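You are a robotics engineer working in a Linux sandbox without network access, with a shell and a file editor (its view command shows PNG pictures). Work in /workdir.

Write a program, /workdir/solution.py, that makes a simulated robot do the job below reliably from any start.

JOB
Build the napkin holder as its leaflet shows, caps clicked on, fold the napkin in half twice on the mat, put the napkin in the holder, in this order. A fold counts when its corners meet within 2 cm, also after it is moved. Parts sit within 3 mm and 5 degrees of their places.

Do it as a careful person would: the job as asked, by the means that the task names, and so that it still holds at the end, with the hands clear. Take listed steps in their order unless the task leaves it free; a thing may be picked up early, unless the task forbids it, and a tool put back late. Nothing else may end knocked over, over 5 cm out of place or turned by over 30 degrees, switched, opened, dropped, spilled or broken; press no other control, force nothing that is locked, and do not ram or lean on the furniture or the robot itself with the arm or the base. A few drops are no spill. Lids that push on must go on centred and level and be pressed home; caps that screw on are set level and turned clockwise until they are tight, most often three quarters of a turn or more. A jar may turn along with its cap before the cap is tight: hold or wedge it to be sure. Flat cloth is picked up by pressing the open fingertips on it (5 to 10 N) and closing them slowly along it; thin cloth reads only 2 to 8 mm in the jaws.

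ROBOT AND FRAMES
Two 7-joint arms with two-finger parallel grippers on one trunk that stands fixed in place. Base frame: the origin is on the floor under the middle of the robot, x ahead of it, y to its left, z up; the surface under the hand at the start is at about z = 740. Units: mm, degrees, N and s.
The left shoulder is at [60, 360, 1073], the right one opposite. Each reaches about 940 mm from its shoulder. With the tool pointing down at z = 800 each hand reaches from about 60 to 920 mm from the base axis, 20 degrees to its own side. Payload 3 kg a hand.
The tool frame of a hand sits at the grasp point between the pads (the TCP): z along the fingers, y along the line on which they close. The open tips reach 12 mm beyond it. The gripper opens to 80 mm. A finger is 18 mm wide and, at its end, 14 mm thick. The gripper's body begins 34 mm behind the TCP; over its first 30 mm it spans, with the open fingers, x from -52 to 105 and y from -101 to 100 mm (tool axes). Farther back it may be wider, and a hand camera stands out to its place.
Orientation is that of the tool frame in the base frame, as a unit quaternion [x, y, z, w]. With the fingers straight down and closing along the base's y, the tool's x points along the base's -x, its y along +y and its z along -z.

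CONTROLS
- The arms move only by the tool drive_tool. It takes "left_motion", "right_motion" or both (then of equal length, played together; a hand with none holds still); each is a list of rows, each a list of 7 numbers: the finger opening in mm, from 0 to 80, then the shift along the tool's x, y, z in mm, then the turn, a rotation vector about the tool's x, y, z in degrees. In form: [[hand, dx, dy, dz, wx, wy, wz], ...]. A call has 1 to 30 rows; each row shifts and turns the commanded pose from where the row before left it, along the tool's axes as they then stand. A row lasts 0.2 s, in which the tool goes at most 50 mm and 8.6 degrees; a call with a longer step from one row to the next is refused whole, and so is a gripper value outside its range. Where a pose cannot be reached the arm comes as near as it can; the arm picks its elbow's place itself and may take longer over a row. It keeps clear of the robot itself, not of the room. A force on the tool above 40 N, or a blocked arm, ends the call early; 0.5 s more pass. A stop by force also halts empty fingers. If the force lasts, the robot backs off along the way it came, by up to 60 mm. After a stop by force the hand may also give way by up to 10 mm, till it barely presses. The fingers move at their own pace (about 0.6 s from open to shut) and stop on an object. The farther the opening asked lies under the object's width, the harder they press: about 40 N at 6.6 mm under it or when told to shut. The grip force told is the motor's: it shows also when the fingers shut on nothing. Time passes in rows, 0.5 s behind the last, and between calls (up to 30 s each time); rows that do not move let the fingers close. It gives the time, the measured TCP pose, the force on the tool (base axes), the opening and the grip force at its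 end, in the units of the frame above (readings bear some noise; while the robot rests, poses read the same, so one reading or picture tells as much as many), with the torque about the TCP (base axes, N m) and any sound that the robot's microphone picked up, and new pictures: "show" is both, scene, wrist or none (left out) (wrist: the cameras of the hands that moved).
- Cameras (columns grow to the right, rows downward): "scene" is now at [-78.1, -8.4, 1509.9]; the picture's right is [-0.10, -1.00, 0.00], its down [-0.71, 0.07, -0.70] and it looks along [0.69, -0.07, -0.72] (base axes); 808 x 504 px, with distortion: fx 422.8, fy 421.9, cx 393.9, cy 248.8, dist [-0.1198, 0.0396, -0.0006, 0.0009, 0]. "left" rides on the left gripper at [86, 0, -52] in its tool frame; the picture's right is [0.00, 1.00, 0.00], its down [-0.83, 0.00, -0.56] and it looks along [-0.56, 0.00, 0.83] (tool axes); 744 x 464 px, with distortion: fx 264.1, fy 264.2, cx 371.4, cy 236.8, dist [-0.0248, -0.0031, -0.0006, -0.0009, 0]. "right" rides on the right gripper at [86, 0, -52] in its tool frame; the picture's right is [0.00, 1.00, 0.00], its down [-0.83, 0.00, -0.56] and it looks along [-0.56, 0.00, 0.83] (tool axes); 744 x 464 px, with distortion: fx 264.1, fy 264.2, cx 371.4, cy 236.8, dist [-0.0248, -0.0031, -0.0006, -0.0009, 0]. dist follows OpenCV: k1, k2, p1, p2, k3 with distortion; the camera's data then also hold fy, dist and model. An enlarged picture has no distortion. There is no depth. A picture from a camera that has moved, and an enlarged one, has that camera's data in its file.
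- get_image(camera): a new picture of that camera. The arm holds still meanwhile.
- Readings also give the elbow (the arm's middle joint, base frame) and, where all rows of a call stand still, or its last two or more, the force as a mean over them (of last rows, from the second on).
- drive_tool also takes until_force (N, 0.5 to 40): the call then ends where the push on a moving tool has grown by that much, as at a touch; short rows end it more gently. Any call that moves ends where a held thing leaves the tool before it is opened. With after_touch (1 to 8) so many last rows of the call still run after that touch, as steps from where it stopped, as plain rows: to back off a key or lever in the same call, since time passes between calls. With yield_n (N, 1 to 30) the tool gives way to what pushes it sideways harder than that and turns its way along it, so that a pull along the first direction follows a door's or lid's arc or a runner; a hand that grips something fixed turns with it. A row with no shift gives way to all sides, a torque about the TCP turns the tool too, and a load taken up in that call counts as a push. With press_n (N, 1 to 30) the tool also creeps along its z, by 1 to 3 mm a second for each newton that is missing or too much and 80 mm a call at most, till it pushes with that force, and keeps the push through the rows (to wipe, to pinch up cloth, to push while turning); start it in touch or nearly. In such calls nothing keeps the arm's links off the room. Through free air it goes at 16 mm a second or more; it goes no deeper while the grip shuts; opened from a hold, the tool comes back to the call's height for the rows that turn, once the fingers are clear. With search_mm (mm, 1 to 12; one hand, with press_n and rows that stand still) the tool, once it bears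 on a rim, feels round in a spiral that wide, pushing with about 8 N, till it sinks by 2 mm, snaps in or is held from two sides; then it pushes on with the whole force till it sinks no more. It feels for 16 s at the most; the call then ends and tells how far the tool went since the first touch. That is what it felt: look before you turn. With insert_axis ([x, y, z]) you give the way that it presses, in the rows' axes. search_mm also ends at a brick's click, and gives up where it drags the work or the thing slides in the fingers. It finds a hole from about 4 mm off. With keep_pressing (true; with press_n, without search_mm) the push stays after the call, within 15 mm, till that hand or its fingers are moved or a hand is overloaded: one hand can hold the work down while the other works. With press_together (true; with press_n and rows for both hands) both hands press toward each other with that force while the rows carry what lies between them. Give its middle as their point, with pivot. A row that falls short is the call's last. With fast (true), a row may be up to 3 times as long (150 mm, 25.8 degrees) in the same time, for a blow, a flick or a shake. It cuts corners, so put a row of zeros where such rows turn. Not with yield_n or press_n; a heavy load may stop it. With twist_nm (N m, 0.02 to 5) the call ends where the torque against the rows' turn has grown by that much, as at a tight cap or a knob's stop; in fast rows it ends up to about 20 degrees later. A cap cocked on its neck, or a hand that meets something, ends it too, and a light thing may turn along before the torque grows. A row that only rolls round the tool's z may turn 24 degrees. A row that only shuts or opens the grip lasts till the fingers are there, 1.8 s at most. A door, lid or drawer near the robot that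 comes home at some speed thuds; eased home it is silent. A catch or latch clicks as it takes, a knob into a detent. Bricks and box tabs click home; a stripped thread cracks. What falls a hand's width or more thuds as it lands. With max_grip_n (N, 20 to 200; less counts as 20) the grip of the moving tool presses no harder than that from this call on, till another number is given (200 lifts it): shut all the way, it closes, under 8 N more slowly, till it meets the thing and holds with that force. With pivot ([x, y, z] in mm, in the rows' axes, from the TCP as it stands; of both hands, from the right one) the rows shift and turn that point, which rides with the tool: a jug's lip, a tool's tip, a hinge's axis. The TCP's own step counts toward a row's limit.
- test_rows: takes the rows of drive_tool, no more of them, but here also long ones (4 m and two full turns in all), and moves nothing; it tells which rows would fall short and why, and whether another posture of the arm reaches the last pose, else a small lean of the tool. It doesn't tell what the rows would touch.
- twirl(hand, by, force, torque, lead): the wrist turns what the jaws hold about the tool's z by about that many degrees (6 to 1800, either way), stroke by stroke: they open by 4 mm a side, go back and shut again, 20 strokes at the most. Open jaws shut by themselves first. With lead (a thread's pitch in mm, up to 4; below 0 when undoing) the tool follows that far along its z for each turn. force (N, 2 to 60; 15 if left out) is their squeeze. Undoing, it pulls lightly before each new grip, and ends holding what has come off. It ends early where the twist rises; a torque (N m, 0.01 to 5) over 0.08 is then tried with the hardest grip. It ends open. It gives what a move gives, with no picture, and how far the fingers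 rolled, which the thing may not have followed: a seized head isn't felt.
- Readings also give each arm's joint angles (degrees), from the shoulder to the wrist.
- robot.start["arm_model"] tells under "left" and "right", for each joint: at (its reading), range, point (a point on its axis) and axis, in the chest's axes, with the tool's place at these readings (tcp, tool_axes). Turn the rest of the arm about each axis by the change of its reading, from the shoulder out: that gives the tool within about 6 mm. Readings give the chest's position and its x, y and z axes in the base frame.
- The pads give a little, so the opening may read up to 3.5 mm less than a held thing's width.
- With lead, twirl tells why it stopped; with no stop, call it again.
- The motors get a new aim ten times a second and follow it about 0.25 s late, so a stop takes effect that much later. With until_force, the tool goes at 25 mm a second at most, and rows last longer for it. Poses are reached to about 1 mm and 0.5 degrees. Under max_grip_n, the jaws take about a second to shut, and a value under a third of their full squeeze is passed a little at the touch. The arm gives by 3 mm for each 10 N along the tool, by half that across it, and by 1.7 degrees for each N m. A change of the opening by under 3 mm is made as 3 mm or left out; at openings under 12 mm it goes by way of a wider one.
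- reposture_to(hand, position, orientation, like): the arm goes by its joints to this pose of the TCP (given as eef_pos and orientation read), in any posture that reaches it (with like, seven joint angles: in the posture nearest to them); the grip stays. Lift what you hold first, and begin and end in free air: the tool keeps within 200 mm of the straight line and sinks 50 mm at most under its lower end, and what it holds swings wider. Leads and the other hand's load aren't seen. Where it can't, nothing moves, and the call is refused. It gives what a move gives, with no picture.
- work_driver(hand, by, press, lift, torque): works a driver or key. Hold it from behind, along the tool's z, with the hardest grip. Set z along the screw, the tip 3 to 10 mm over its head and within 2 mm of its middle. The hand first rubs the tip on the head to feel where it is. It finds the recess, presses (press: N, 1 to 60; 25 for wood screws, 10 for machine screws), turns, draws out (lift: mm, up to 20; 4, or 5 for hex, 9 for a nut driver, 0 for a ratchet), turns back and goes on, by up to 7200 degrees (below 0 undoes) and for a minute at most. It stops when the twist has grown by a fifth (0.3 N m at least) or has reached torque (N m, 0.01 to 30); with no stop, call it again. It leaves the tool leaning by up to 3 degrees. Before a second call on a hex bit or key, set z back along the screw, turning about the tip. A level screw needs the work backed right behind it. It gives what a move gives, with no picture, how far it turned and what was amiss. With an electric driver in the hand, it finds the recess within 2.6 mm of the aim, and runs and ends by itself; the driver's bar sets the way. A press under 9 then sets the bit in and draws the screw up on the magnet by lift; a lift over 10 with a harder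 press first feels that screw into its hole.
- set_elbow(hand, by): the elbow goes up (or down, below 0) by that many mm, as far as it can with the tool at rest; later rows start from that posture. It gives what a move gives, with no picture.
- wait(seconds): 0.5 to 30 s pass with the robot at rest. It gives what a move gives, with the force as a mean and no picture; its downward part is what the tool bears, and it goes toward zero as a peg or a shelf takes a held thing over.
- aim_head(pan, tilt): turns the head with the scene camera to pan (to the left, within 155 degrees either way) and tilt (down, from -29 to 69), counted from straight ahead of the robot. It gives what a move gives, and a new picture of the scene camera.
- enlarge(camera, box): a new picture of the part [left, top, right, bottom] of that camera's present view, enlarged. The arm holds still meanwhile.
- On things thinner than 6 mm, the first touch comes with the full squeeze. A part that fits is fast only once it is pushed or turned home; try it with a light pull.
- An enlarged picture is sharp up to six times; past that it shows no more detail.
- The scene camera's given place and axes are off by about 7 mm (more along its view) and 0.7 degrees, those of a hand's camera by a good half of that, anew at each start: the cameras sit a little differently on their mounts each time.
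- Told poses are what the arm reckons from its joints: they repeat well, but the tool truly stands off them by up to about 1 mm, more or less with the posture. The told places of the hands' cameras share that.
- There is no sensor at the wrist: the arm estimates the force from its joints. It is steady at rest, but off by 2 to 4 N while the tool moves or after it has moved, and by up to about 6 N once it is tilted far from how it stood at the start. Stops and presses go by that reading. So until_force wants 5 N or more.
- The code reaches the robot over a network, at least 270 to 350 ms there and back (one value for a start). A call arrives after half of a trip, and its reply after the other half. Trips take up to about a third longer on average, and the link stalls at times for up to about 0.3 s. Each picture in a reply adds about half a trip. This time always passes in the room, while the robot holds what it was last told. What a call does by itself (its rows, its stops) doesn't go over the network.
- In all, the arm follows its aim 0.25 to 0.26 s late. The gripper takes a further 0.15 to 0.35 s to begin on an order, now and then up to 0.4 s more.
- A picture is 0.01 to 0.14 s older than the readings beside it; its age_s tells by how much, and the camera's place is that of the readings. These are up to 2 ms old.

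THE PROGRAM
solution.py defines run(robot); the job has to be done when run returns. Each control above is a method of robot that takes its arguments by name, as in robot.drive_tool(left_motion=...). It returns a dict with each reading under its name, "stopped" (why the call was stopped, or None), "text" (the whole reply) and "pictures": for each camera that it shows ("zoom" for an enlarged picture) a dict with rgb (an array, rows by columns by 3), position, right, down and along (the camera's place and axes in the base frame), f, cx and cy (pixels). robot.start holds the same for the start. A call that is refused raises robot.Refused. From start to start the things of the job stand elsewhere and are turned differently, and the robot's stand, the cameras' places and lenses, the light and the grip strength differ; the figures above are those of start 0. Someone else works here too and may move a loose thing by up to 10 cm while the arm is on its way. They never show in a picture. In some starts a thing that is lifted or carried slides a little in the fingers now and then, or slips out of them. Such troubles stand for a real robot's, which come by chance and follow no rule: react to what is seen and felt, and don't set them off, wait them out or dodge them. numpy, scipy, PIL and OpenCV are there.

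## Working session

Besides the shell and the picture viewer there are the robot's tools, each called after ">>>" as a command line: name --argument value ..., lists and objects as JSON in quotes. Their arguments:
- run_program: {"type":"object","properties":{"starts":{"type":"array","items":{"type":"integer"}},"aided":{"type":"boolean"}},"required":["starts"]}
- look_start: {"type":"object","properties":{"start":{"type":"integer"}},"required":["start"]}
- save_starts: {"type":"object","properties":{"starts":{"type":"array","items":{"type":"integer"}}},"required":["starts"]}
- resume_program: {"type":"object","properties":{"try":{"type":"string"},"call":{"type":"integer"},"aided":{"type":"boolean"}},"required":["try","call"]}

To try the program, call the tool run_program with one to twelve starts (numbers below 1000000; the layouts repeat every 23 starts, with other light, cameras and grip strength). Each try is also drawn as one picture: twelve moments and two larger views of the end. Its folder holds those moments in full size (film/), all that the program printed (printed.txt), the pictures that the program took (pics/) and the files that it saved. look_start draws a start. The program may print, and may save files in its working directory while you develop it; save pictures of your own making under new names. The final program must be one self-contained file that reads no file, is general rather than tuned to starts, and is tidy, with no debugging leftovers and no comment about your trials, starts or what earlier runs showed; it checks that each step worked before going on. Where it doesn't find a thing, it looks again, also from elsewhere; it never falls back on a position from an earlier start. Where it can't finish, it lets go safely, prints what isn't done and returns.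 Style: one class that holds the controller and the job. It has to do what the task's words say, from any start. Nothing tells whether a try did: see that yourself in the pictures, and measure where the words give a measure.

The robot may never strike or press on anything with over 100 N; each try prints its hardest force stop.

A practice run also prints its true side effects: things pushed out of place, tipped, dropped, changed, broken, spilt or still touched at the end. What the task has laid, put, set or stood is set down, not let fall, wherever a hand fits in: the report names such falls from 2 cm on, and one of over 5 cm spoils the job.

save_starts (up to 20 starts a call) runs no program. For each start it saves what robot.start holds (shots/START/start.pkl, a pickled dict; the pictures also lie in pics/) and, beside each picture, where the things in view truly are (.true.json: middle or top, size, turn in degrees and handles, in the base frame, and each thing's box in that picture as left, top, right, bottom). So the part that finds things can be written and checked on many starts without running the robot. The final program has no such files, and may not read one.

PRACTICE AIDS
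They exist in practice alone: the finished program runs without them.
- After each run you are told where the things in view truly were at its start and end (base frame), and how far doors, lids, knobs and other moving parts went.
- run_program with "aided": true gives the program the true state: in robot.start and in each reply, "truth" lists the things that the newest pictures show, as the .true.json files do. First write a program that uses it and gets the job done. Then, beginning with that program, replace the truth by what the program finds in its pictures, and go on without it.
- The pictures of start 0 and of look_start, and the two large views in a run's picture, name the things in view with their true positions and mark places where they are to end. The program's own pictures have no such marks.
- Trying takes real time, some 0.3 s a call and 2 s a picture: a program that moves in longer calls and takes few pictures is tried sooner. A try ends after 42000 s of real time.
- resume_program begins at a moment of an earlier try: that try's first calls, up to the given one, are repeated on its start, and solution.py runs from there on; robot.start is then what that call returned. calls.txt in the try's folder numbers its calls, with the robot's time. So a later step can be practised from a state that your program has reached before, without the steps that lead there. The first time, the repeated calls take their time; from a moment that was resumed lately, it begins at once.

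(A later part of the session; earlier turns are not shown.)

>>> run_program --starts '[512,513,514,515,516,517,518,519,520,521,522,524]'

```text
start 512: the program ran to its end; ended at 721 s after 323 calls; force stops 0; side effects: none; picture: runs/263_start512/film.png
truly, at the start (base frame, mm): holder middle [620.0, -95.0, 768.0], turned -79.0 degrees; snowflake panel middle [640.0, -294.0, 764.0], turned 8.0 degrees; lettered panel middle [645.0, -330.0, 764.0], turned 8.0 degrees; snowflake panel middle [650.0, -365.0, 764.0], turned 8.0 degrees; lettered panel middle [655.0, -401.0, 764.0], turned 8.0 degrees; snow cap middle [802.0, 19.0, 750.0], turned 141.0 degrees; snow cap middle [805.0, -55.0, 750.0], turned -75.0 degrees; snow cap middle [803.0, -266.0, 750.0], turned 5.0 degrees; snow cap middle [802.0, -130.0, 750.0], turned -2.0 degrees; napkin middle [712.0, 324.0, 741.0], its own corners [[501.0, 430.0, 741.0], [603.0, 114.0, 741.0], [921.0, 223.0, 741.0], [823.0, 526.0, 741.0]], 98% lying open; mat top [710.0, 260.0, 740.0], turned 90.0 degrees; holder top [620.0, -95.0, 748.0], turned 101.0 degrees; panel rest middle [647.0, -347.0, 748.0], turned -82.0 degrees; long snowflake arm middle [585.0, -472.0, 746.0], turned -3.0 degrees; long snowflake arm middle [585.0, -538.0, 746.0], turned 1.0 degrees; long snowflake arm middle [735.0, -472.0, 746.0], turned 3.0 degrees
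truly, at the end (base frame, mm): holder middle [618.0, -100.0, 768.0], turned -79.0 degrees; snowflake panel middle [639.0, -209.0, 768.0], turned 11.0 degrees; lettered panel middle [509.0, -121.0, 768.0], turned 101.0 degrees; snowflake panel middle [597.0, 8.0, 768.0], turned 11.0 degrees; lettered panel middle [726.0, -79.0, 768.0], turned 101.0 degrees; snow cap middle [705.0, 28.0, 798.0], turned -148.0 degrees; snow cap middle [531.0, -229.0, 799.0], turned 116.0 degrees; snow cap middle [489.0, -13.0, 798.0], turned 44.0 degrees; snow cap middle [746.0, -188.0, 798.0], turned -2.0 degrees; napkin middle [619.0, -100.0, 750.0], its own corners [[684.0, -5.0, 752.0], [678.0, -8.0, 749.0], [683.0, -7.0, 749.0], [682.0, -8.0, 751.0]], 26% lying open; mat top [710.0, 260.0, 740.0], turned 90.0 degrees; holder top [618.0, -100.0, 748.0], turned 101.0 degrees; star ornament pack middle [550.0, 760.0, 778.0], turned -90.0 degrees; long snowflake arm middle [585.0, -670.0, 746.0], turned 3.0 degrees; long snowflake arm middle [585.0, -604.0, 746.0], turned -2.0 degrees; snowflake ornament pack middle [650.0, 760.0, 778.0], turned -84.0 degrees
Done.
calls 323 time 720

start 513: the program ran to its end; ended at 771 s after 345 calls; force stops 0; side effects: none; picture: runs/263_start513/film.png
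truly, at the start (base frame, mm): holder middle [559.0, -68.0, 768.0], turned -177.0 degrees; snowflake panel middle [578.0, -290.0, 764.0], turned -8.0 degrees; lettered panel middle [573.0, -326.0, 764.0], turned -8.0 degrees; snowflake panel middle [568.0, -362.0, 764.0], turned -8.0 degrees; lettered panel middle [563.0, -397.0, 764.0], turned -8.0 degrees; snow cap middle [795.0, -30.0, 750.0], turned -82.0 degrees; snow cap middle [732.0, -6.0, 750.0], turned 103.0 degrees; snow cap middle [762.0, 37.0, 750.0], turned -117.0 degrees; snow cap middle [811.0, 38.0, 750.0], turned -51.0 degrees; napkin middle [687.0, 306.0, 741.0], its own corners [[485.0, 430.0, 741.0], [561.0, 105.0, 741.0], [887.0, 188.0, 741.0], [814.0, 498.0, 741.0]], 98% lying open; mat top [710.0, 260.0, 740.0], turned 90.0 degrees; holder top [559.0, -68.0, 748.0], turned 3.0 degrees; panel rest middle [571.0, -344.0, 748.0], turned -98.0 degrees; napkin holder leaflet middle [944.0, -165.0, 873.0], turned -90.0 degrees; long snowflake arm middle [585.0, -472.0, 746.0], turned -3.0 degrees; long snowflake arm middle [735.0, -472.0, 746.0], turned 3.0 degrees
truly, at the end (base frame, mm): holder middle [554.0, -75.0, 768.0], turned -177.0 degrees; snowflake panel middle [663.0, -70.0, 768.0], turned 93.0 degrees; lettered panel middle [548.0, 35.0, 768.0], turned 3.0 degrees; snowflake panel middle [444.0, -80.0, 768.0], turned 93.0 degrees; lettered panel middle [559.0, -186.0, 768.0], turned 3.0 degrees; snow cap middle [669.0, -180.0, 799.0], turned -102.0 degrees; snow cap middle [438.0, 29.0, 798.0], turned 131.0 degrees; snow cap middle [449.0, -191.0, 798.0], turned 3.0 degrees; snow cap middle [658.0, 40.0, 799.0], turned -63.0 degrees; napkin middle [555.0, -73.0, 750.0], its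 own corners [[633.0, 12.0, 751.0], [626.0, 11.0, 749.0], [632.0, 10.0, 749.0], [631.0, 8.0, 750.0]], 26% lying open; mat top [710.0, 260.0, 740.0], turned 90.0 degrees; holder top [554.0, -75.0, 748.0], turned 3.0 degrees; star ornament pack middle [550.0, 760.0, 778.0], turned -90.0 degrees; long snowflake arm middle [585.0, -670.0, 746.0], turned 3.0 degrees; long snowflake arm middle [585.0, -604.0, 746.0], turned -2.0 degrees; snowflake ornament pack middle [650.0, 760.0, 778.0], turned -84.0 degrees
Done.
calls 345 time 770

start 514: the program ran to its end; ended at 664 s after 312 calls; force stops 0; side effects: none; picture: runs/263_start514/film.png
truly, at the start (base frame, mm): holder middle [596.0, -195.0, 768.0], turned -90.0 degrees; snowflake panel middle [600.0, -393.0, 764.0], turned -19.0 degrees; lettered panel middle [588.0, -427.0, 764.0], turned -19.0 degrees; snowflake panel middle [576.0, -461.0, 764.0], turned -19.0 degrees; lettered panel middle [564.0, -495.0, 764.0], turned -19.0 degrees; snow cap middle [749.0, -299.0, 750.0], turned 10.0 degrees; snow cap middle [773.0, -105.0, 750.0], turned -121.0 degrees; snow cap middle [774.0, -236.0, 750.0], turned 73.0 degrees; snow cap middle [799.0, -289.0, 750.0], turned -128.0 degrees; napkin middle [737.0, 172.0, 741.0], its own corners [[557.0, 326.0, 741.0], [581.0, -7.0, 741.0], [916.0, 24.0, 741.0], [893.0, 342.0, 741.0]], 98% lying open; mat top [710.0, 160.0, 740.0], turned 90.0 degrees; holder top [596.0, -195.0, 748.0], turned 90.0 degrees; panel rest middle [582.0, -444.0, 748.0], turned -109.0 degrees; long snowflake arm middle [585.0, -572.0, 746.0], turned -3.0 degrees; long snowflake arm middle [735.0, -572.0, 746.0], turned 3.0 degrees; napkin holder leaflet middle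 [944.0, -265.0, 873.0], turned -90.0 degrees
truly, at the end (base frame, mm): holder middle [593.0, -206.0, 768.0], turned -89.0 degrees; snowflake panel middle [591.0, -95.0, 768.0], turned 1.0 degrees; lettered panel middle [703.0, -205.0, 768.0], turned 91.0 degrees; snowflake panel middle [594.0, -315.0, 768.0], turned 1.0 degrees; lettered panel middle [483.0, -208.0, 768.0], turned 91.0 degrees; snow cap middle [704.0, -314.0, 798.0], turned 10.0 degrees; snow cap middle [485.0, -318.0, 799.0], turned -131.0 degrees; snow cap middle [701.0, -94.0, 799.0], turned 83.0 degrees; snow cap middle [481.0, -98.0, 798.0], turned -87.0 degrees; napkin middle [594.0, -204.0, 750.0], its own corners [[673.0, -121.0, 752.0], [669.0, -124.0, 749.0], [671.0, -123.0, 750.0], [670.0, -123.0, 751.0]], 25% lying open; mat top [710.0, 160.0, 740.0], turned 90.0 degrees; holder top [593.0, -206.0, 748.0], turned 91.0 degrees; star ornament pack middle [550.0, 660.0, 778.0], turned -90.0 degrees; long snowflake arm middle [585.0, -704.0, 746.0], turned -2.0 degrees; long snowflake arm middle [585.0, -638.0, 746.0], turned 1.0 degrees; long snowflake arm middle [585.0, -770.0, 746.0], turned 3.0 degrees
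Done.
calls 312 time 664

start 515: the program ran to its end; ended at 743 s after 328 calls; force stops 0; side effects: none; picture: runs/263_start515/film.png
truly, at the start (base frame, mm): holder middle [611.0, -67.0, 768.0], turned -87.0 degrees; snowflake panel middle [548.0, -257.0, 764.0], turned -15.0 degrees; lettered panel middle [539.0, -291.0, 764.0], turned -15.0 degrees; snowflake panel middle [529.0, -326.0, 764.0], turned -15.0 degrees; lettered panel middle [520.0, -361.0, 764.0], turned -15.0 degrees; snow cap middle [804.0, -19.0, 750.0], turned -10.0 degrees; snow cap middle [751.0, -239.0, 750.0], turned -178.0 degrees; snow cap middle [758.0, -348.0, 750.0], turned -11.0 degrees; snow cap middle [810.0, -213.0, 750.0], turned -101.0 degrees; napkin middle [733.0, 290.0, 741.0], its own corners [[572.0, 464.0, 741.0], [558.0, 131.0, 741.0], [894.0, 123.0, 741.0], [907.0, 442.0, 741.0]], 97% lying open; mat top [710.0, 260.0, 740.0], turned 90.0 degrees; holder top [611.0, -67.0, 748.0], turned 93.0 degrees; panel rest middle [534.0, -309.0, 748.0], turned -105.0 degrees; long snowflake arm middle [585.0, -472.0, 746.0], turned -3.0 degrees; long snowflake arm middle [585.0, -538.0, 746.0], turned 1.0 degrees; long snowflake arm middle [735.0, -472.0, 746.0], turned 3.0 degrees
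truly, at the end (base frame, mm): holder middle [607.0, -75.0, 768.0], turned -88.0 degrees; snowflake panel middle [603.0, 35.0, 768.0], turned 2.0 degrees; lettered panel middle [718.0, -71.0, 768.0], turned 92.0 degrees; snowflake panel middle [611.0, -185.0, 768.0], turned 2.0 degrees; lettered panel middle [497.0, -80.0, 768.0], turned 92.0 degrees; snow cap middle [502.0, -190.0, 798.0], turned -176.0 degrees; snow cap middle [493.0, 30.0, 798.0], turned -118.0 degrees; snow cap middle [722.0, -180.0, 798.0], turned 9.0 degrees; snow cap middle [713.0, 39.0, 798.0], turned -80.0 degrees; napkin middle [608.0, -72.0, 750.0], its own corners [[685.0, 13.0, 752.0], [680.0, 10.0, 749.0], [683.0, 11.0, 750.0], [683.0, 10.0, 751.0]], 26% lying open; mat top [710.0, 260.0, 740.0], turned 90.0 degrees; holder top [607.0, -75.0, 748.0], turned 92.0 degrees; star ornament pack middle [550.0, 760.0, 778.0], turned -90.0 degrees; long snowflake arm middle [585.0, -670.0, 746.0], turned 3.0 degrees; long snowflake arm middle [585.0, -604.0, 746.0], turned -2.0 degrees; snowflake ornament pack middle [650.0, 760.0, 778.0], turned -84.0 degrees
Done.
calls 328 time 743

start 516: the program ran to its end; ended at 762 s after 339 calls; force stops 0; side effects: none; picture: runs/263_start516/film.png
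truly, at the start (base frame, mm): holder middle [558.0, -74.0, 768.0], turned -87.0 degrees; snowflake panel middle [550.0, -252.0, 764.0], turned 3.0 degrees; lettered panel middle [552.0, -288.0, 764.0], turned 3.0 degrees; snowflake panel middle [554.0, -324.0, 764.0], turned 3.0 degrees; lettered panel middle [556.0, -360.0, 764.0], turned 3.0 degrees; snow cap middle [742.0, 35.0, 750.0], turned -73.0 degrees; snow cap middle [716.0, -7.0, 750.0], turned 178.0 degrees; snow cap middle [741.0, -176.0, 750.0], turned -119.0 degrees; snow cap middle [799.0, -136.0, 750.0], turned -112.0 degrees; napkin middle [735.0, 314.0, 741.0], its own corners [[553.0, 465.0, 741.0], [582.0, 132.0, 741.0], [917.0, 169.0, 741.0], [888.0, 487.0, 741.0]], 98% lying open; mat top [710.0, 260.0, 740.0], turned 90.0 degrees; holder top [558.0, -74.0, 748.0], turned 93.0 degrees; panel rest middle [553.0, -306.0, 748.0], turned -87.0 degrees; long snowflake arm middle [585.0, -472.0, 746.0], turned -3.0 degrees; long snowflake arm middle [585.0, -538.0, 746.0], turned 1.0 degrees; long snowflake arm middle [735.0, -472.0, 746.0], turned 3.0 degrees
truly, at the end (base frame, mm): holder middle [558.0, -84.0, 768.0], turned -88.0 degrees; snowflake panel middle [554.0, 26.0, 768.0], turned 2.0 degrees; lettered panel middle [448.0, -88.0, 768.0], turned 92.0 degrees; snowflake panel middle [561.0, -194.0, 768.0], turned 2.0 degrees; lettered panel middle [669.0, -81.0, 768.0], turned 92.0 degrees; snow cap middle [665.0, 30.0, 798.0], turned 27.0 degrees; snow cap middle [445.0, 22.0, 798.0], turned -145.0 degrees; snow cap middle [452.0, -198.0, 798.0], turned -81.0 degrees; snow cap middle [672.0, -190.0, 799.0], turned -80.0 degrees; napkin middle [560.0, -82.0, 750.0], its own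 corners [[638.0, 1.0, 751.0], [634.0, 0.0, 749.0], [637.0, 0.0, 749.0], [636.0, -1.0, 750.0]], 27% lying open; mat top [710.0, 260.0, 740.0], turned 90.0 degrees; holder top [558.0, -84.0, 748.0], turned 92.0 degrees; star ornament pack middle [550.0, 760.0, 778.0], turned -90.0 degrees; long snowflake arm middle [585.0, -670.0, 746.0], turned 3.0 degrees; snowflake ornament pack middle [650.0, 760.0, 778.0], turned -84.0 degrees; long snowflake arm middle [585.0, -604.0, 746.0], turned -2.0 degrees
Done.
calls 339 time 762

start 517: the program ran to its end; ended at 779 s after 353 calls; force stops 0; side effects: none; picture: runs/263_start517/film.png
truly, at the start (base frame, mm): holder middle [589.0, -80.0, 768.0], turned -74.0 degrees; snowflake panel middle [560.0, -292.0, 764.0], turned 9.0 degrees; lettered panel middle [565.0, -327.0, 764.0], turned 9.0 degrees; snowflake panel middle [570.0, -363.0, 764.0], turned 9.0 degrees; lettered panel middle [576.0, -399.0, 764.0], turned 9.0 degrees; snow cap middle [816.0, -70.0, 750.0], turned -71.0 degrees; snow cap middle [781.0, -256.0, 750.0], turned 163.0 degrees; snow cap middle [786.0, -186.0, 750.0], turned 69.0 degrees; snow cap middle [726.0, -364.0, 750.0], turned 39.0 degrees; napkin middle [720.0, 311.0, 741.0], its own corners [[541.0, 466.0, 741.0], [563.0, 135.0, 741.0], [898.0, 163.0, 741.0], [877.0, 480.0, 741.0]], 98% lying open; mat top [710.0, 260.0, 740.0], turned 90.0 degrees; holder top [589.0, -80.0, 748.0], turned 106.0 degrees; panel rest middle [568.0, -345.0, 748.0], turned -81.0 degrees; long snowflake arm middle [585.0, -472.0, 746.0], turned -3.0 degrees; long snowflake arm middle [585.0, -538.0, 746.0], turned 1.0 degrees; long snowflake arm middle [735.0, -472.0, 746.0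], turned 3.0 degrees
truly, at the end (base frame, mm): holder middle [589.0, -86.0, 768.0], turned -75.0 degrees; snowflake panel middle [617.0, -192.0, 768.0], turned 15.0 degrees; lettered panel middle [482.0, -115.0, 768.0], turned 105.0 degrees; snowflake panel middle [560.0, 20.0, 768.0], turned 15.0 degrees; lettered panel middle [696.0, -58.0, 768.0], turned 105.0 degrees; snow cap middle [723.0, -164.0, 798.0], turned 68.0 degrees; snow cap middle [511.0, -221.0, 799.0], turned -176.0 degrees; snow cap middle [454.0, -8.0, 798.0], turned 91.0 degrees; snow cap middle [667.0, 48.0, 798.0], turned 73.0 degrees; napkin middle [590.0, -86.0, 750.0], its own corners [[649.0, 12.0, 751.0], [644.0, 10.0, 749.0], [649.0, 11.0, 749.0], [648.0, 9.0, 750.0]], 26% lying open; mat top [710.0, 260.0, 740.0], turned 90.0 degrees; holder top [589.0, -86.0, 748.0], turned 105.0 degrees; star ornament pack middle [550.0, 760.0, 778.0], turned -90.0 degrees; long snowflake arm middle [585.0, -670.0, 746.0], turned 3.0 degrees; long snowflake arm middle [585.0, -604.0, 746.0], turned -2.0 degrees; snowflake ornament pack middle [650.0, 760.0, 778.0], turned -84.0 degrees
the cap isn't where it was
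Done.
calls 353 time 778

start 518: the program ran to its end; ended at 743 s after 352 calls; force stops 0; side effects: none; picture: runs/263_start518/film.png
truly, at the start (base frame, mm): holder middle [615.0, -285.0, 768.0], turned 86.0 degrees; snowflake panel middle [530.0, -481.0, 764.0], turned -18.0 degrees; lettered panel middle [519.0, -516.0, 764.0], turned -18.0 degrees; snowflake panel middle [509.0, -550.0, 764.0], turned -18.0 degrees; lettered panel middle [498.0, -584.0, 764.0], turned -18.0 degrees; snow cap middle [782.0, -181.0, 750.0], turned -86.0 degrees; snow cap middle [780.0, -228.0, 750.0], turned -61.0 degrees; snow cap middle [799.0, -310.0, 750.0], turned -96.0 degrees; snow cap middle [798.0, -431.0, 750.0], turned 54.0 degrees; napkin middle [750.0, 99.0, 741.0], its own corners [[564.0, 245.0, 741.0], [601.0, -86.0, 741.0], [935.0, -42.0, 741.0], [899.0, 275.0, 741.0]], 98% lying open; mat top [710.0, 60.0, 740.0], turned 90.0 degrees; holder top [615.0, -285.0, 748.0], turned -94.0 degrees; panel rest middle [514.0, -533.0, 748.0], turned -108.0 degrees
truly, at the end (base frame, mm): holder middle [611.0, -289.0, 768.0], turned 86.0 degrees; snowflake panel middle [603.0, -399.0, 768.0], turned -4.0 degrees; lettered panel middle [721.0, -297.0, 768.0], turned 86.0 degrees; snowflake panel middle [619.0, -179.0, 768.0], turned -4.0 degrees; lettered panel middle [501.0, -281.0, 768.0], turned 86.0 degrees; snow cap middle [509.0, -172.0, 799.0], turned -86.0 degrees; snow cap middle [494.0, -391.0, 798.0], turned -12.0 degrees; snow cap middle [729.0, -188.0, 798.0], turned -87.0 degrees; snow cap middle [713.0, -407.0, 799.0], turned 34.0 degrees; napkin middle [612.0, -290.0, 750.0], its own corners [[700.0, -214.0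, 751.0], [689.0, -214.0, 749.0], [697.0, -216.0, 749.0], [696.0, -217.0, 750.0]], 26% lying open; mat top [710.0, 60.0, 740.0], turned 90.0 degrees; holder top [611.0, -289.0, 748.0], turned -94.0 degrees; long snowflake arm middle [585.0, -672.0, 746.0], turned -3.0 degrees; long snowflake arm middle [585.0, -738.0, 746.0], turned 1.0 degrees; star ornament pack middle [550.0, 560.0, 778.0], turned -90.0 degrees; long snowflake arm middle [585.0, -804.0, 746.0], turned -2.0 degrees
a move was stopped: stopped in row 4 (right hand): the held thing left the tool; the commanded pose is now the measured one
Done.
calls 352 time 742

start 519: the program ran to its end; ended at 701 s after 320 calls; force stops 0; side effects: none; picture: runs/263_start519/film.png
truly, at the start (base frame, mm): holder middle [584.0, -102.0, 768.0], turned 94.0 degrees; snowflake panel middle [618.0, -285.0, 764.0], turned -1.0 degrees; lettered panel middle [617.0, -321.0, 764.0], turned -1.0 degrees; snowflake panel middle [617.0, -357.0, 764.0], turned -1.0 degrees; lettered panel middle [616.0, -393.0, 764.0], turned -1.0 degrees; snow cap middle [786.0, -246.0, 750.0], turned 57.0 degrees; snow cap middle [756.0, -46.0, 750.0], turned -103.0 degrees; snow cap middle [773.0, -318.0, 750.0], turned -164.0 degrees; snow cap middle [794.0, -92.0, 750.0], turned -114.0 degrees; napkin middle [742.0, 317.0, 741.0], its own corners [[548.0, 453.0, 741.0], [605.0, 124.0, 741.0], [935.0, 188.0, 741.0], [880.0, 503.0, 741.0]], 98% lying open; mat top [710.0, 260.0, 740.0], turned 90.0 degrees; holder top [584.0, -102.0, 748.0], turned -86.0 degrees; panel rest middle [617.0, -339.0, 748.0], turned -91.0 degrees; long snowflake arm middle [585.0, -472.0, 746.0], turned -3.0 degrees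; long snowflake arm middle [585.0, -538.0, 746.0], turned 1.0 degrees
truly, at the end (base frame, mm): holder middle [583.0, -112.0, 768.0], turned 94.0 degrees; snowflake panel middle [574.0, -3.0, 768.0], turned 4.0 degrees; lettered panel middle [693.0, -104.0, 768.0], turned 94.0 degrees; snowflake panel middle [591.0, -222.0, 768.0], turned 4.0 degrees; lettered panel middle [473.0, -119.0, 768.0], turned 94.0 degrees; snow cap middle [465.0, -10.0, 798.0], turned 85.0 degrees; snow cap middle [685.0, 5.0, 799.0], turned -74.0 degrees; snow cap middle [481.0, -230.0, 798.0], turned -144.0 degrees; snow cap middle [700.0, -214.0, 799.0], turned 95.0 degrees; napkin middle [584.0, -109.0, 750.0], its own corners [[659.0, -23.0, 751.0], [656.0, -25.0, 749.0], [657.0, -24.0, 750.0], [658.0, -26.0, 750.0]], 26% lying open; mat top [710.0, 260.0, 740.0], turned 90.0 degrees; holder top [583.0, -112.0, 748.0], turned -86.0 degrees; star ornament pack middle [550.0, 760.0, 778.0], turned -90.0 degrees; long snowflake arm middle [585.0, -670.0, 746.0], turned 3.0 degrees; long snowflake arm middle [585.0, -604.0, 746.0], turned -2.0 degrees; snowflake ornament pack middle [650.0, 760.0, 778.0], turned -84.0 degrees
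Done.
calls 320 time 701

start 520: the program ran to its end; ended at 784 s after 342 calls; force stops 0; side effects: none; picture: runs/263_start520/film.png
truly, at the start (base frame, mm): holder middle [559.0, -82.0, 768.0], turned -89.0 degrees; snowflake panel middle [642.0, -272.0, 764.0], turned -12.0 degrees; lettered panel middle [635.0, -307.0, 764.0], turned -12.0 degrees; snowflake panel middle [627.0, -343.0, 764.0], turned -12.0 degrees; lettered panel middle [620.0, -378.0, 764.0], turned -12.0 degrees; snow cap middle [728.0, -23.0, 750.0], turned -96.0 degrees; snow cap middle [792.0, -44.0, 750.0], turned 73.0 degrees; snow cap middle [817.0, -157.0, 750.0], turned -86.0 degrees; snow cap middle [785.0, -285.0, 750.0], turned -114.0 degrees; napkin middle [763.0, 321.0, 741.0], its own corners [[564.0, 449.0, 741.0], [633.0, 123.0, 741.0], [961.0, 199.0, 741.0], [894.0, 511.0, 741.0]], 98% lying open; mat top [710.0, 260.0, 740.0], turned 90.0 degrees; holder top [559.0, -82.0, 748.0], turned 91.0 degrees; panel rest middle [631.0, -325.0, 748.0], turned -102.0 degrees; long snowflake arm middle [585.0, -472.0, 746.0], turned -3.0 degrees; long snowflake arm middle [585.0, -538.0, 746.0], turned 1.0 degrees
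truly, at the end (base frame, mm): holder middle [554.0, -88.0, 768.0], turned -89.0 degrees; snowflake panel middle [551.0, 22.0, 768.0], turned 1.0 degrees; lettered panel middle [664.0, -86.0, 768.0], turned 91.0 degrees; snowflake panel middle [557.0, -198.0, 768.0], turned 2.0 degrees; lettered panel middle [443.0, -91.0, 768.0], turned 91.0 degrees; snow cap middle [446.0, -201.0, 798.0], turned -86.0 degrees; snow cap middle [666.0, -196.0, 798.0], turned 54.0 degrees; snow cap middle [661.0, 24.0, 798.0], turned -67.0 degrees; snow cap middle [441.0, 19.0, 798.0], turned -84.0 degrees; napkin middle [555.0, -85.0, 750.0], its own corners [[634.0, -5.0, 751.0], [629.0, -3.0, 749.0], [632.0, -3.0, 749.0], [630.0, -4.0, 750.0]], 25% lying open; mat top [710.0, 260.0, 740.0], turned 90.0 degrees; holder top [554.0, -88.0, 748.0], turned 91.0 degrees; star ornament pack middle [550.0, 760.0, 778.0], turned -90.0 degrees; long snowflake arm middle [585.0, -670.0, 746.0], turned 3.0 degrees; snowflake ornament pack middle [650.0, 760.0, 778.0], turned -84.0 degrees; long snowflake arm middle [585.0, -604.0, 746.0], turned -2.0 degrees
Done.
calls 342 time 784

start 521: the program ran to its end; ended at 756 s after 341 calls; force stops 0; side effects: none; picture: runs/263_start521/film.png
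truly, at the start (base frame, mm): holder middle [563.0, 23.0, 768.0], turned -88.0 degrees; snowflake panel middle [621.0, -145.0, 764.0], turned 1.0 degrees; lettered panel middle [622.0, -181.0, 764.0], turned 1.0 degrees; snowflake panel middle [622.0, -217.0, 764.0], turned 1.0 degrees; lettered panel middle [623.0, -253.0, 764.0], turned 1.0 degrees; snow cap middle [749.0, 15.0, 750.0], turned -96.0 degrees; snow cap middle [811.0, 28.0, 750.0], turned -123.0 degrees; snow cap middle [764.0, -142.0, 750.0], turned -39.0 degrees; snow cap middle [761.0, -87.0, 750.0], turned -137.0 degrees; napkin middle [671.0, 389.0, 741.0], its own corners [[451.0, 476.0, 741.0], [582.0, 170.0, 741.0], [889.0, 308.0, 741.0], [762.0, 601.0, 741.0]], 98% lying open; mat top [710.0, 360.0, 740.0], turned 90.0 degrees; holder top [563.0, 23.0, 748.0], turned 92.0 degrees; panel rest middle [622.0, -199.0, 748.0], turned -89.0 degrees; long snowflake arm middle [585.0, -372.0, 746.0], turned -3.0 degrees; long snowflake arm middle [585.0, -438.0, 746.0], turned 1.0 degrees
truly, at the end (base frame, mm): holder middle [563.0, 17.0, 768.0], turned -88.0 degrees; snowflake panel middle [559.0, 127.0, 768.0], turned 2.0 degrees; lettered panel middle [673.0, 21.0, 768.0], turned 92.0 degrees; snowflake panel middle [567.0, -93.0, 768.0], turned 2.0 degrees; lettered panel middle [453.0, 14.0, 768.0], turned 92.0 degrees; snow cap middle [670.0, 130.0, 798.0], turned 63.0 degrees; snow cap middle [450.0, 123.0, 799.0], turned -105.0 degrees; snow cap middle [676.0, -90.0, 798.0], turned -41.0 degrees; snow cap middle [456.0, -96.0, 798.0], turned 123.0 degrees; napkin middle [559.0, 19.0, 750.0], its own corners [[638.0, 104.0, 751.0], [630.0, 101.0, 749.0], [636.0, 101.0, 749.0],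 [636.0, 100.0, 750.0]], 26% lying open; mat top [710.0, 360.0, 740.0], turned 90.0 degrees; holder top [563.0, 17.0, 748.0], turned 92.0 degrees; star ornament pack middle [550.0, 860.0, 778.0], turned -90.0 degrees; long snowflake arm middle [585.0, -570.0, 746.0], turned 3.0 degrees; snowflake ornament pack middle [650.0, 860.0, 778.0], turned -84.0 degrees; long snowflake arm middle [585.0, -504.0, 746.0], turned -2.0 degrees
Done.
calls 341 time 756

start 522: the program ran to its end; ended at 747 s after 333 calls; force stops 0; side effects: none; picture: runs/263_start522/film.png
truly, at the start (base frame, mm): holder middle [540.0, -82.0, 768.0], turned 171.0 degrees; snowflake panel middle [627.0, -296.0, 764.0], turned 10.0 degrees; lettered panel middle [633.0, -332.0, 764.0], turned 10.0 degrees; snowflake panel middle [639.0, -367.0, 764.0], turned 10.0 degrees; lettered panel middle [646.0, -403.0, 764.0], turned 10.0 degrees; snow cap middle [714.0, -80.0, 750.0], turned -77.0 degrees; snow cap middle [758.0, -163.0, 750.0], turned 77.0 degrees; snow cap middle [793.0, -223.0, 750.0], turned 113.0 degrees; snow cap middle [794.0, -320.0, 750.0], turned -55.0 degrees; napkin middle [746.0, 308.0, 741.0], its own corners [[571.0, 468.0, 741.0], [585.0, 135.0, 741.0], [921.0, 155.0, 741.0], [907.0, 473.0, 741.0]], 97% lying open; mat top [710.0, 260.0, 740.0], turned 90.0 degrees; holder top [540.0, -82.0, 748.0], turned -9.0 degrees; panel rest middle [636.0, -349.0, 748.0], turned -80.0 degrees; long snowflake arm middle [585.0, -472.0, 746.0], turned -3.0 degrees; long snowflake arm middle [585.0, -538.0, 746.0], turned 1.0 degrees; long snowflake arm middle [735.0, -472.0, 746.0], turned 3.0 degrees
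truly, at the end (base frame, mm): holder middle [537.0, -90.0, 768.0], turned 171.0 degrees; snowflake panel middle [428.0, -74.0, 768.0], turned 81.0 degrees; lettered panel middle [522.0, -199.0, 768.0], turned -9.0 degrees; snowflake panel middle [647.0, -107.0, 768.0], turned 81.0 degrees; lettered panel middle [553.0, 19.0, 768.0], turned -9.0 degrees; snow cap middle [445.0, 35.0, 798.0], turned -27.0 degrees; snow cap middle [662.0, 2.0, 798.0], turned 87.0 degrees; snow cap middle [412.0, -183.0, 798.0], turned 142.0 degrees; snow cap middle [630.0, -216.0, 798.0], turned -45.0 degrees; napkin middle [540.0, -86.0, 750.0], its own corners [[633.0, -17.0, 751.0], [627.0, -17.0, 749.0], [631.0, -20.0, 749.0], [629.0, -21.0, 750.0]], 26% lying open; mat top [710.0, 260.0, 740.0], turned 90.0 degrees; holder top [537.0, -90.0, 748.0], turned -9.0 degrees; star ornament pack middle [550.0, 760.0, 778.0], turned -90.0 degrees; long snowflake arm middle [585.0, -670.0, 746.0], turned 3.0 degrees; snowflake ornament pack middle [650.0, 760.0, 778.0], turned -84.0 degrees; long snowflake arm middle [585.0, -604.0, 746.0], turned -2.0 degrees
Done.
calls 333 time 747

start 524: the program ran to its end; ended at 696 s after 322 calls; force stops 0; side effects: none; picture: runs/263_start524/film.png
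truly, at the start (base frame, mm): holder middle [610.0, -100.0, 768.0], turned -88.0 degrees; snowflake panel middle [564.0, -292.0, 764.0], turned 3.0 degrees; lettered panel middle [566.0, -328.0, 764.0], turned 3.0 degrees; snowflake panel middle [568.0, -364.0, 764.0], turned 3.0 degrees; lettered panel middle [570.0, -400.0, 764.0], turned 3.0 degrees; snow cap middle [768.0, -99.0, 750.0], turned -75.0 degrees; snow cap middle [806.0, -148.0, 750.0], turned -164.0 degrees; snow cap middle [722.0, -349.0, 750.0], turned -90.0 degrees; snow cap middle [786.0, -252.0, 750.0], turned -52.0 degrees; napkin middle [680.0, 281.0, 741.0], its own corners [[533.0, 466.0, 741.0], [493.0, 135.0, 741.0], [828.0, 101.0, 741.0], [865.0, 418.0, 741.0]], 98% lying open; mat top [710.0, 260.0, 740.0], turned 90.0 degrees; holder top [610.0, -100.0, 748.0], turned 92.0 degrees; panel rest middle [567.0, -346.0, 748.0], turned -87.0 degrees; long snowflake arm middle [585.0, -472.0, 746.0], turned -3.0 degrees; long snowflake arm middle [585.0, -538.0, 746.0], turned 1.0 degrees; long snowflake arm middle [735.0, -472.0, 746.0], turned 3.0 degrees
truly, at the end (base frame, mm): holder middle [607.0, -104.0, 768.0], turned -87.0 degrees; snowflake panel middle [601.0, 6.0, 768.0], turned 3.0 degrees; lettered panel middle [497.0, -109.0, 768.0], turned 93.0 degrees; snowflake panel middle [614.0, -213.0, 768.0], turned 3.0 degrees; lettered panel middle [717.0, -98.0, 768.0], turned 93.0 degrees; snow cap middle [491.0, 0.0, 798.0], turned -34.0 degrees; snow cap middle [723.0, -208.0, 798.0], turned 76.0 degrees; snow cap middle [711.0, 12.0, 798.0], turned -55.0 degrees; snow cap middle [503.0, -220.0, 798.0], turned -41.0 degrees; napkin middle [608.0, -99.0, 750.0], its own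 corners [[684.0, -13.0, 751.0], [679.0, -14.0, 749.0], [683.0, -14.0, 749.0], [681.0, -17.0, 750.0]], 26% lying open; mat top [710.0, 260.0, 740.0], turned 90.0 degrees; holder top [607.0, -104.0, 748.0], turned 93.0 degrees; star ornament pack middle [550.0, 760.0, 778.0], turned -90.0 degrees; long snowflake arm middle [585.0, -670.0, 746.0], turned 3.0 degrees; snowflake ornament pack middle [650.0, 760.0, 778.0], turned -84.0 degrees; long snowflake arm middle [585.0, -604.0, 746.0], turned -2.0 degrees
Done.
calls 322 time 696
```

```bash
cd /workdir && cat mk.sh && ./mk.sh src/*.py && wc -l solution.py && grep -n -i -E "spy|debug|open\(|pickle|imwrite|truth|np\.save" solution.py; python3 -c "import ast;ast.parse(open('solution.py').read());print('ok')"
```

```text
#!/bin/bash
cat "$@" > /workdir/solution.py
2000 solution.py
ok
```

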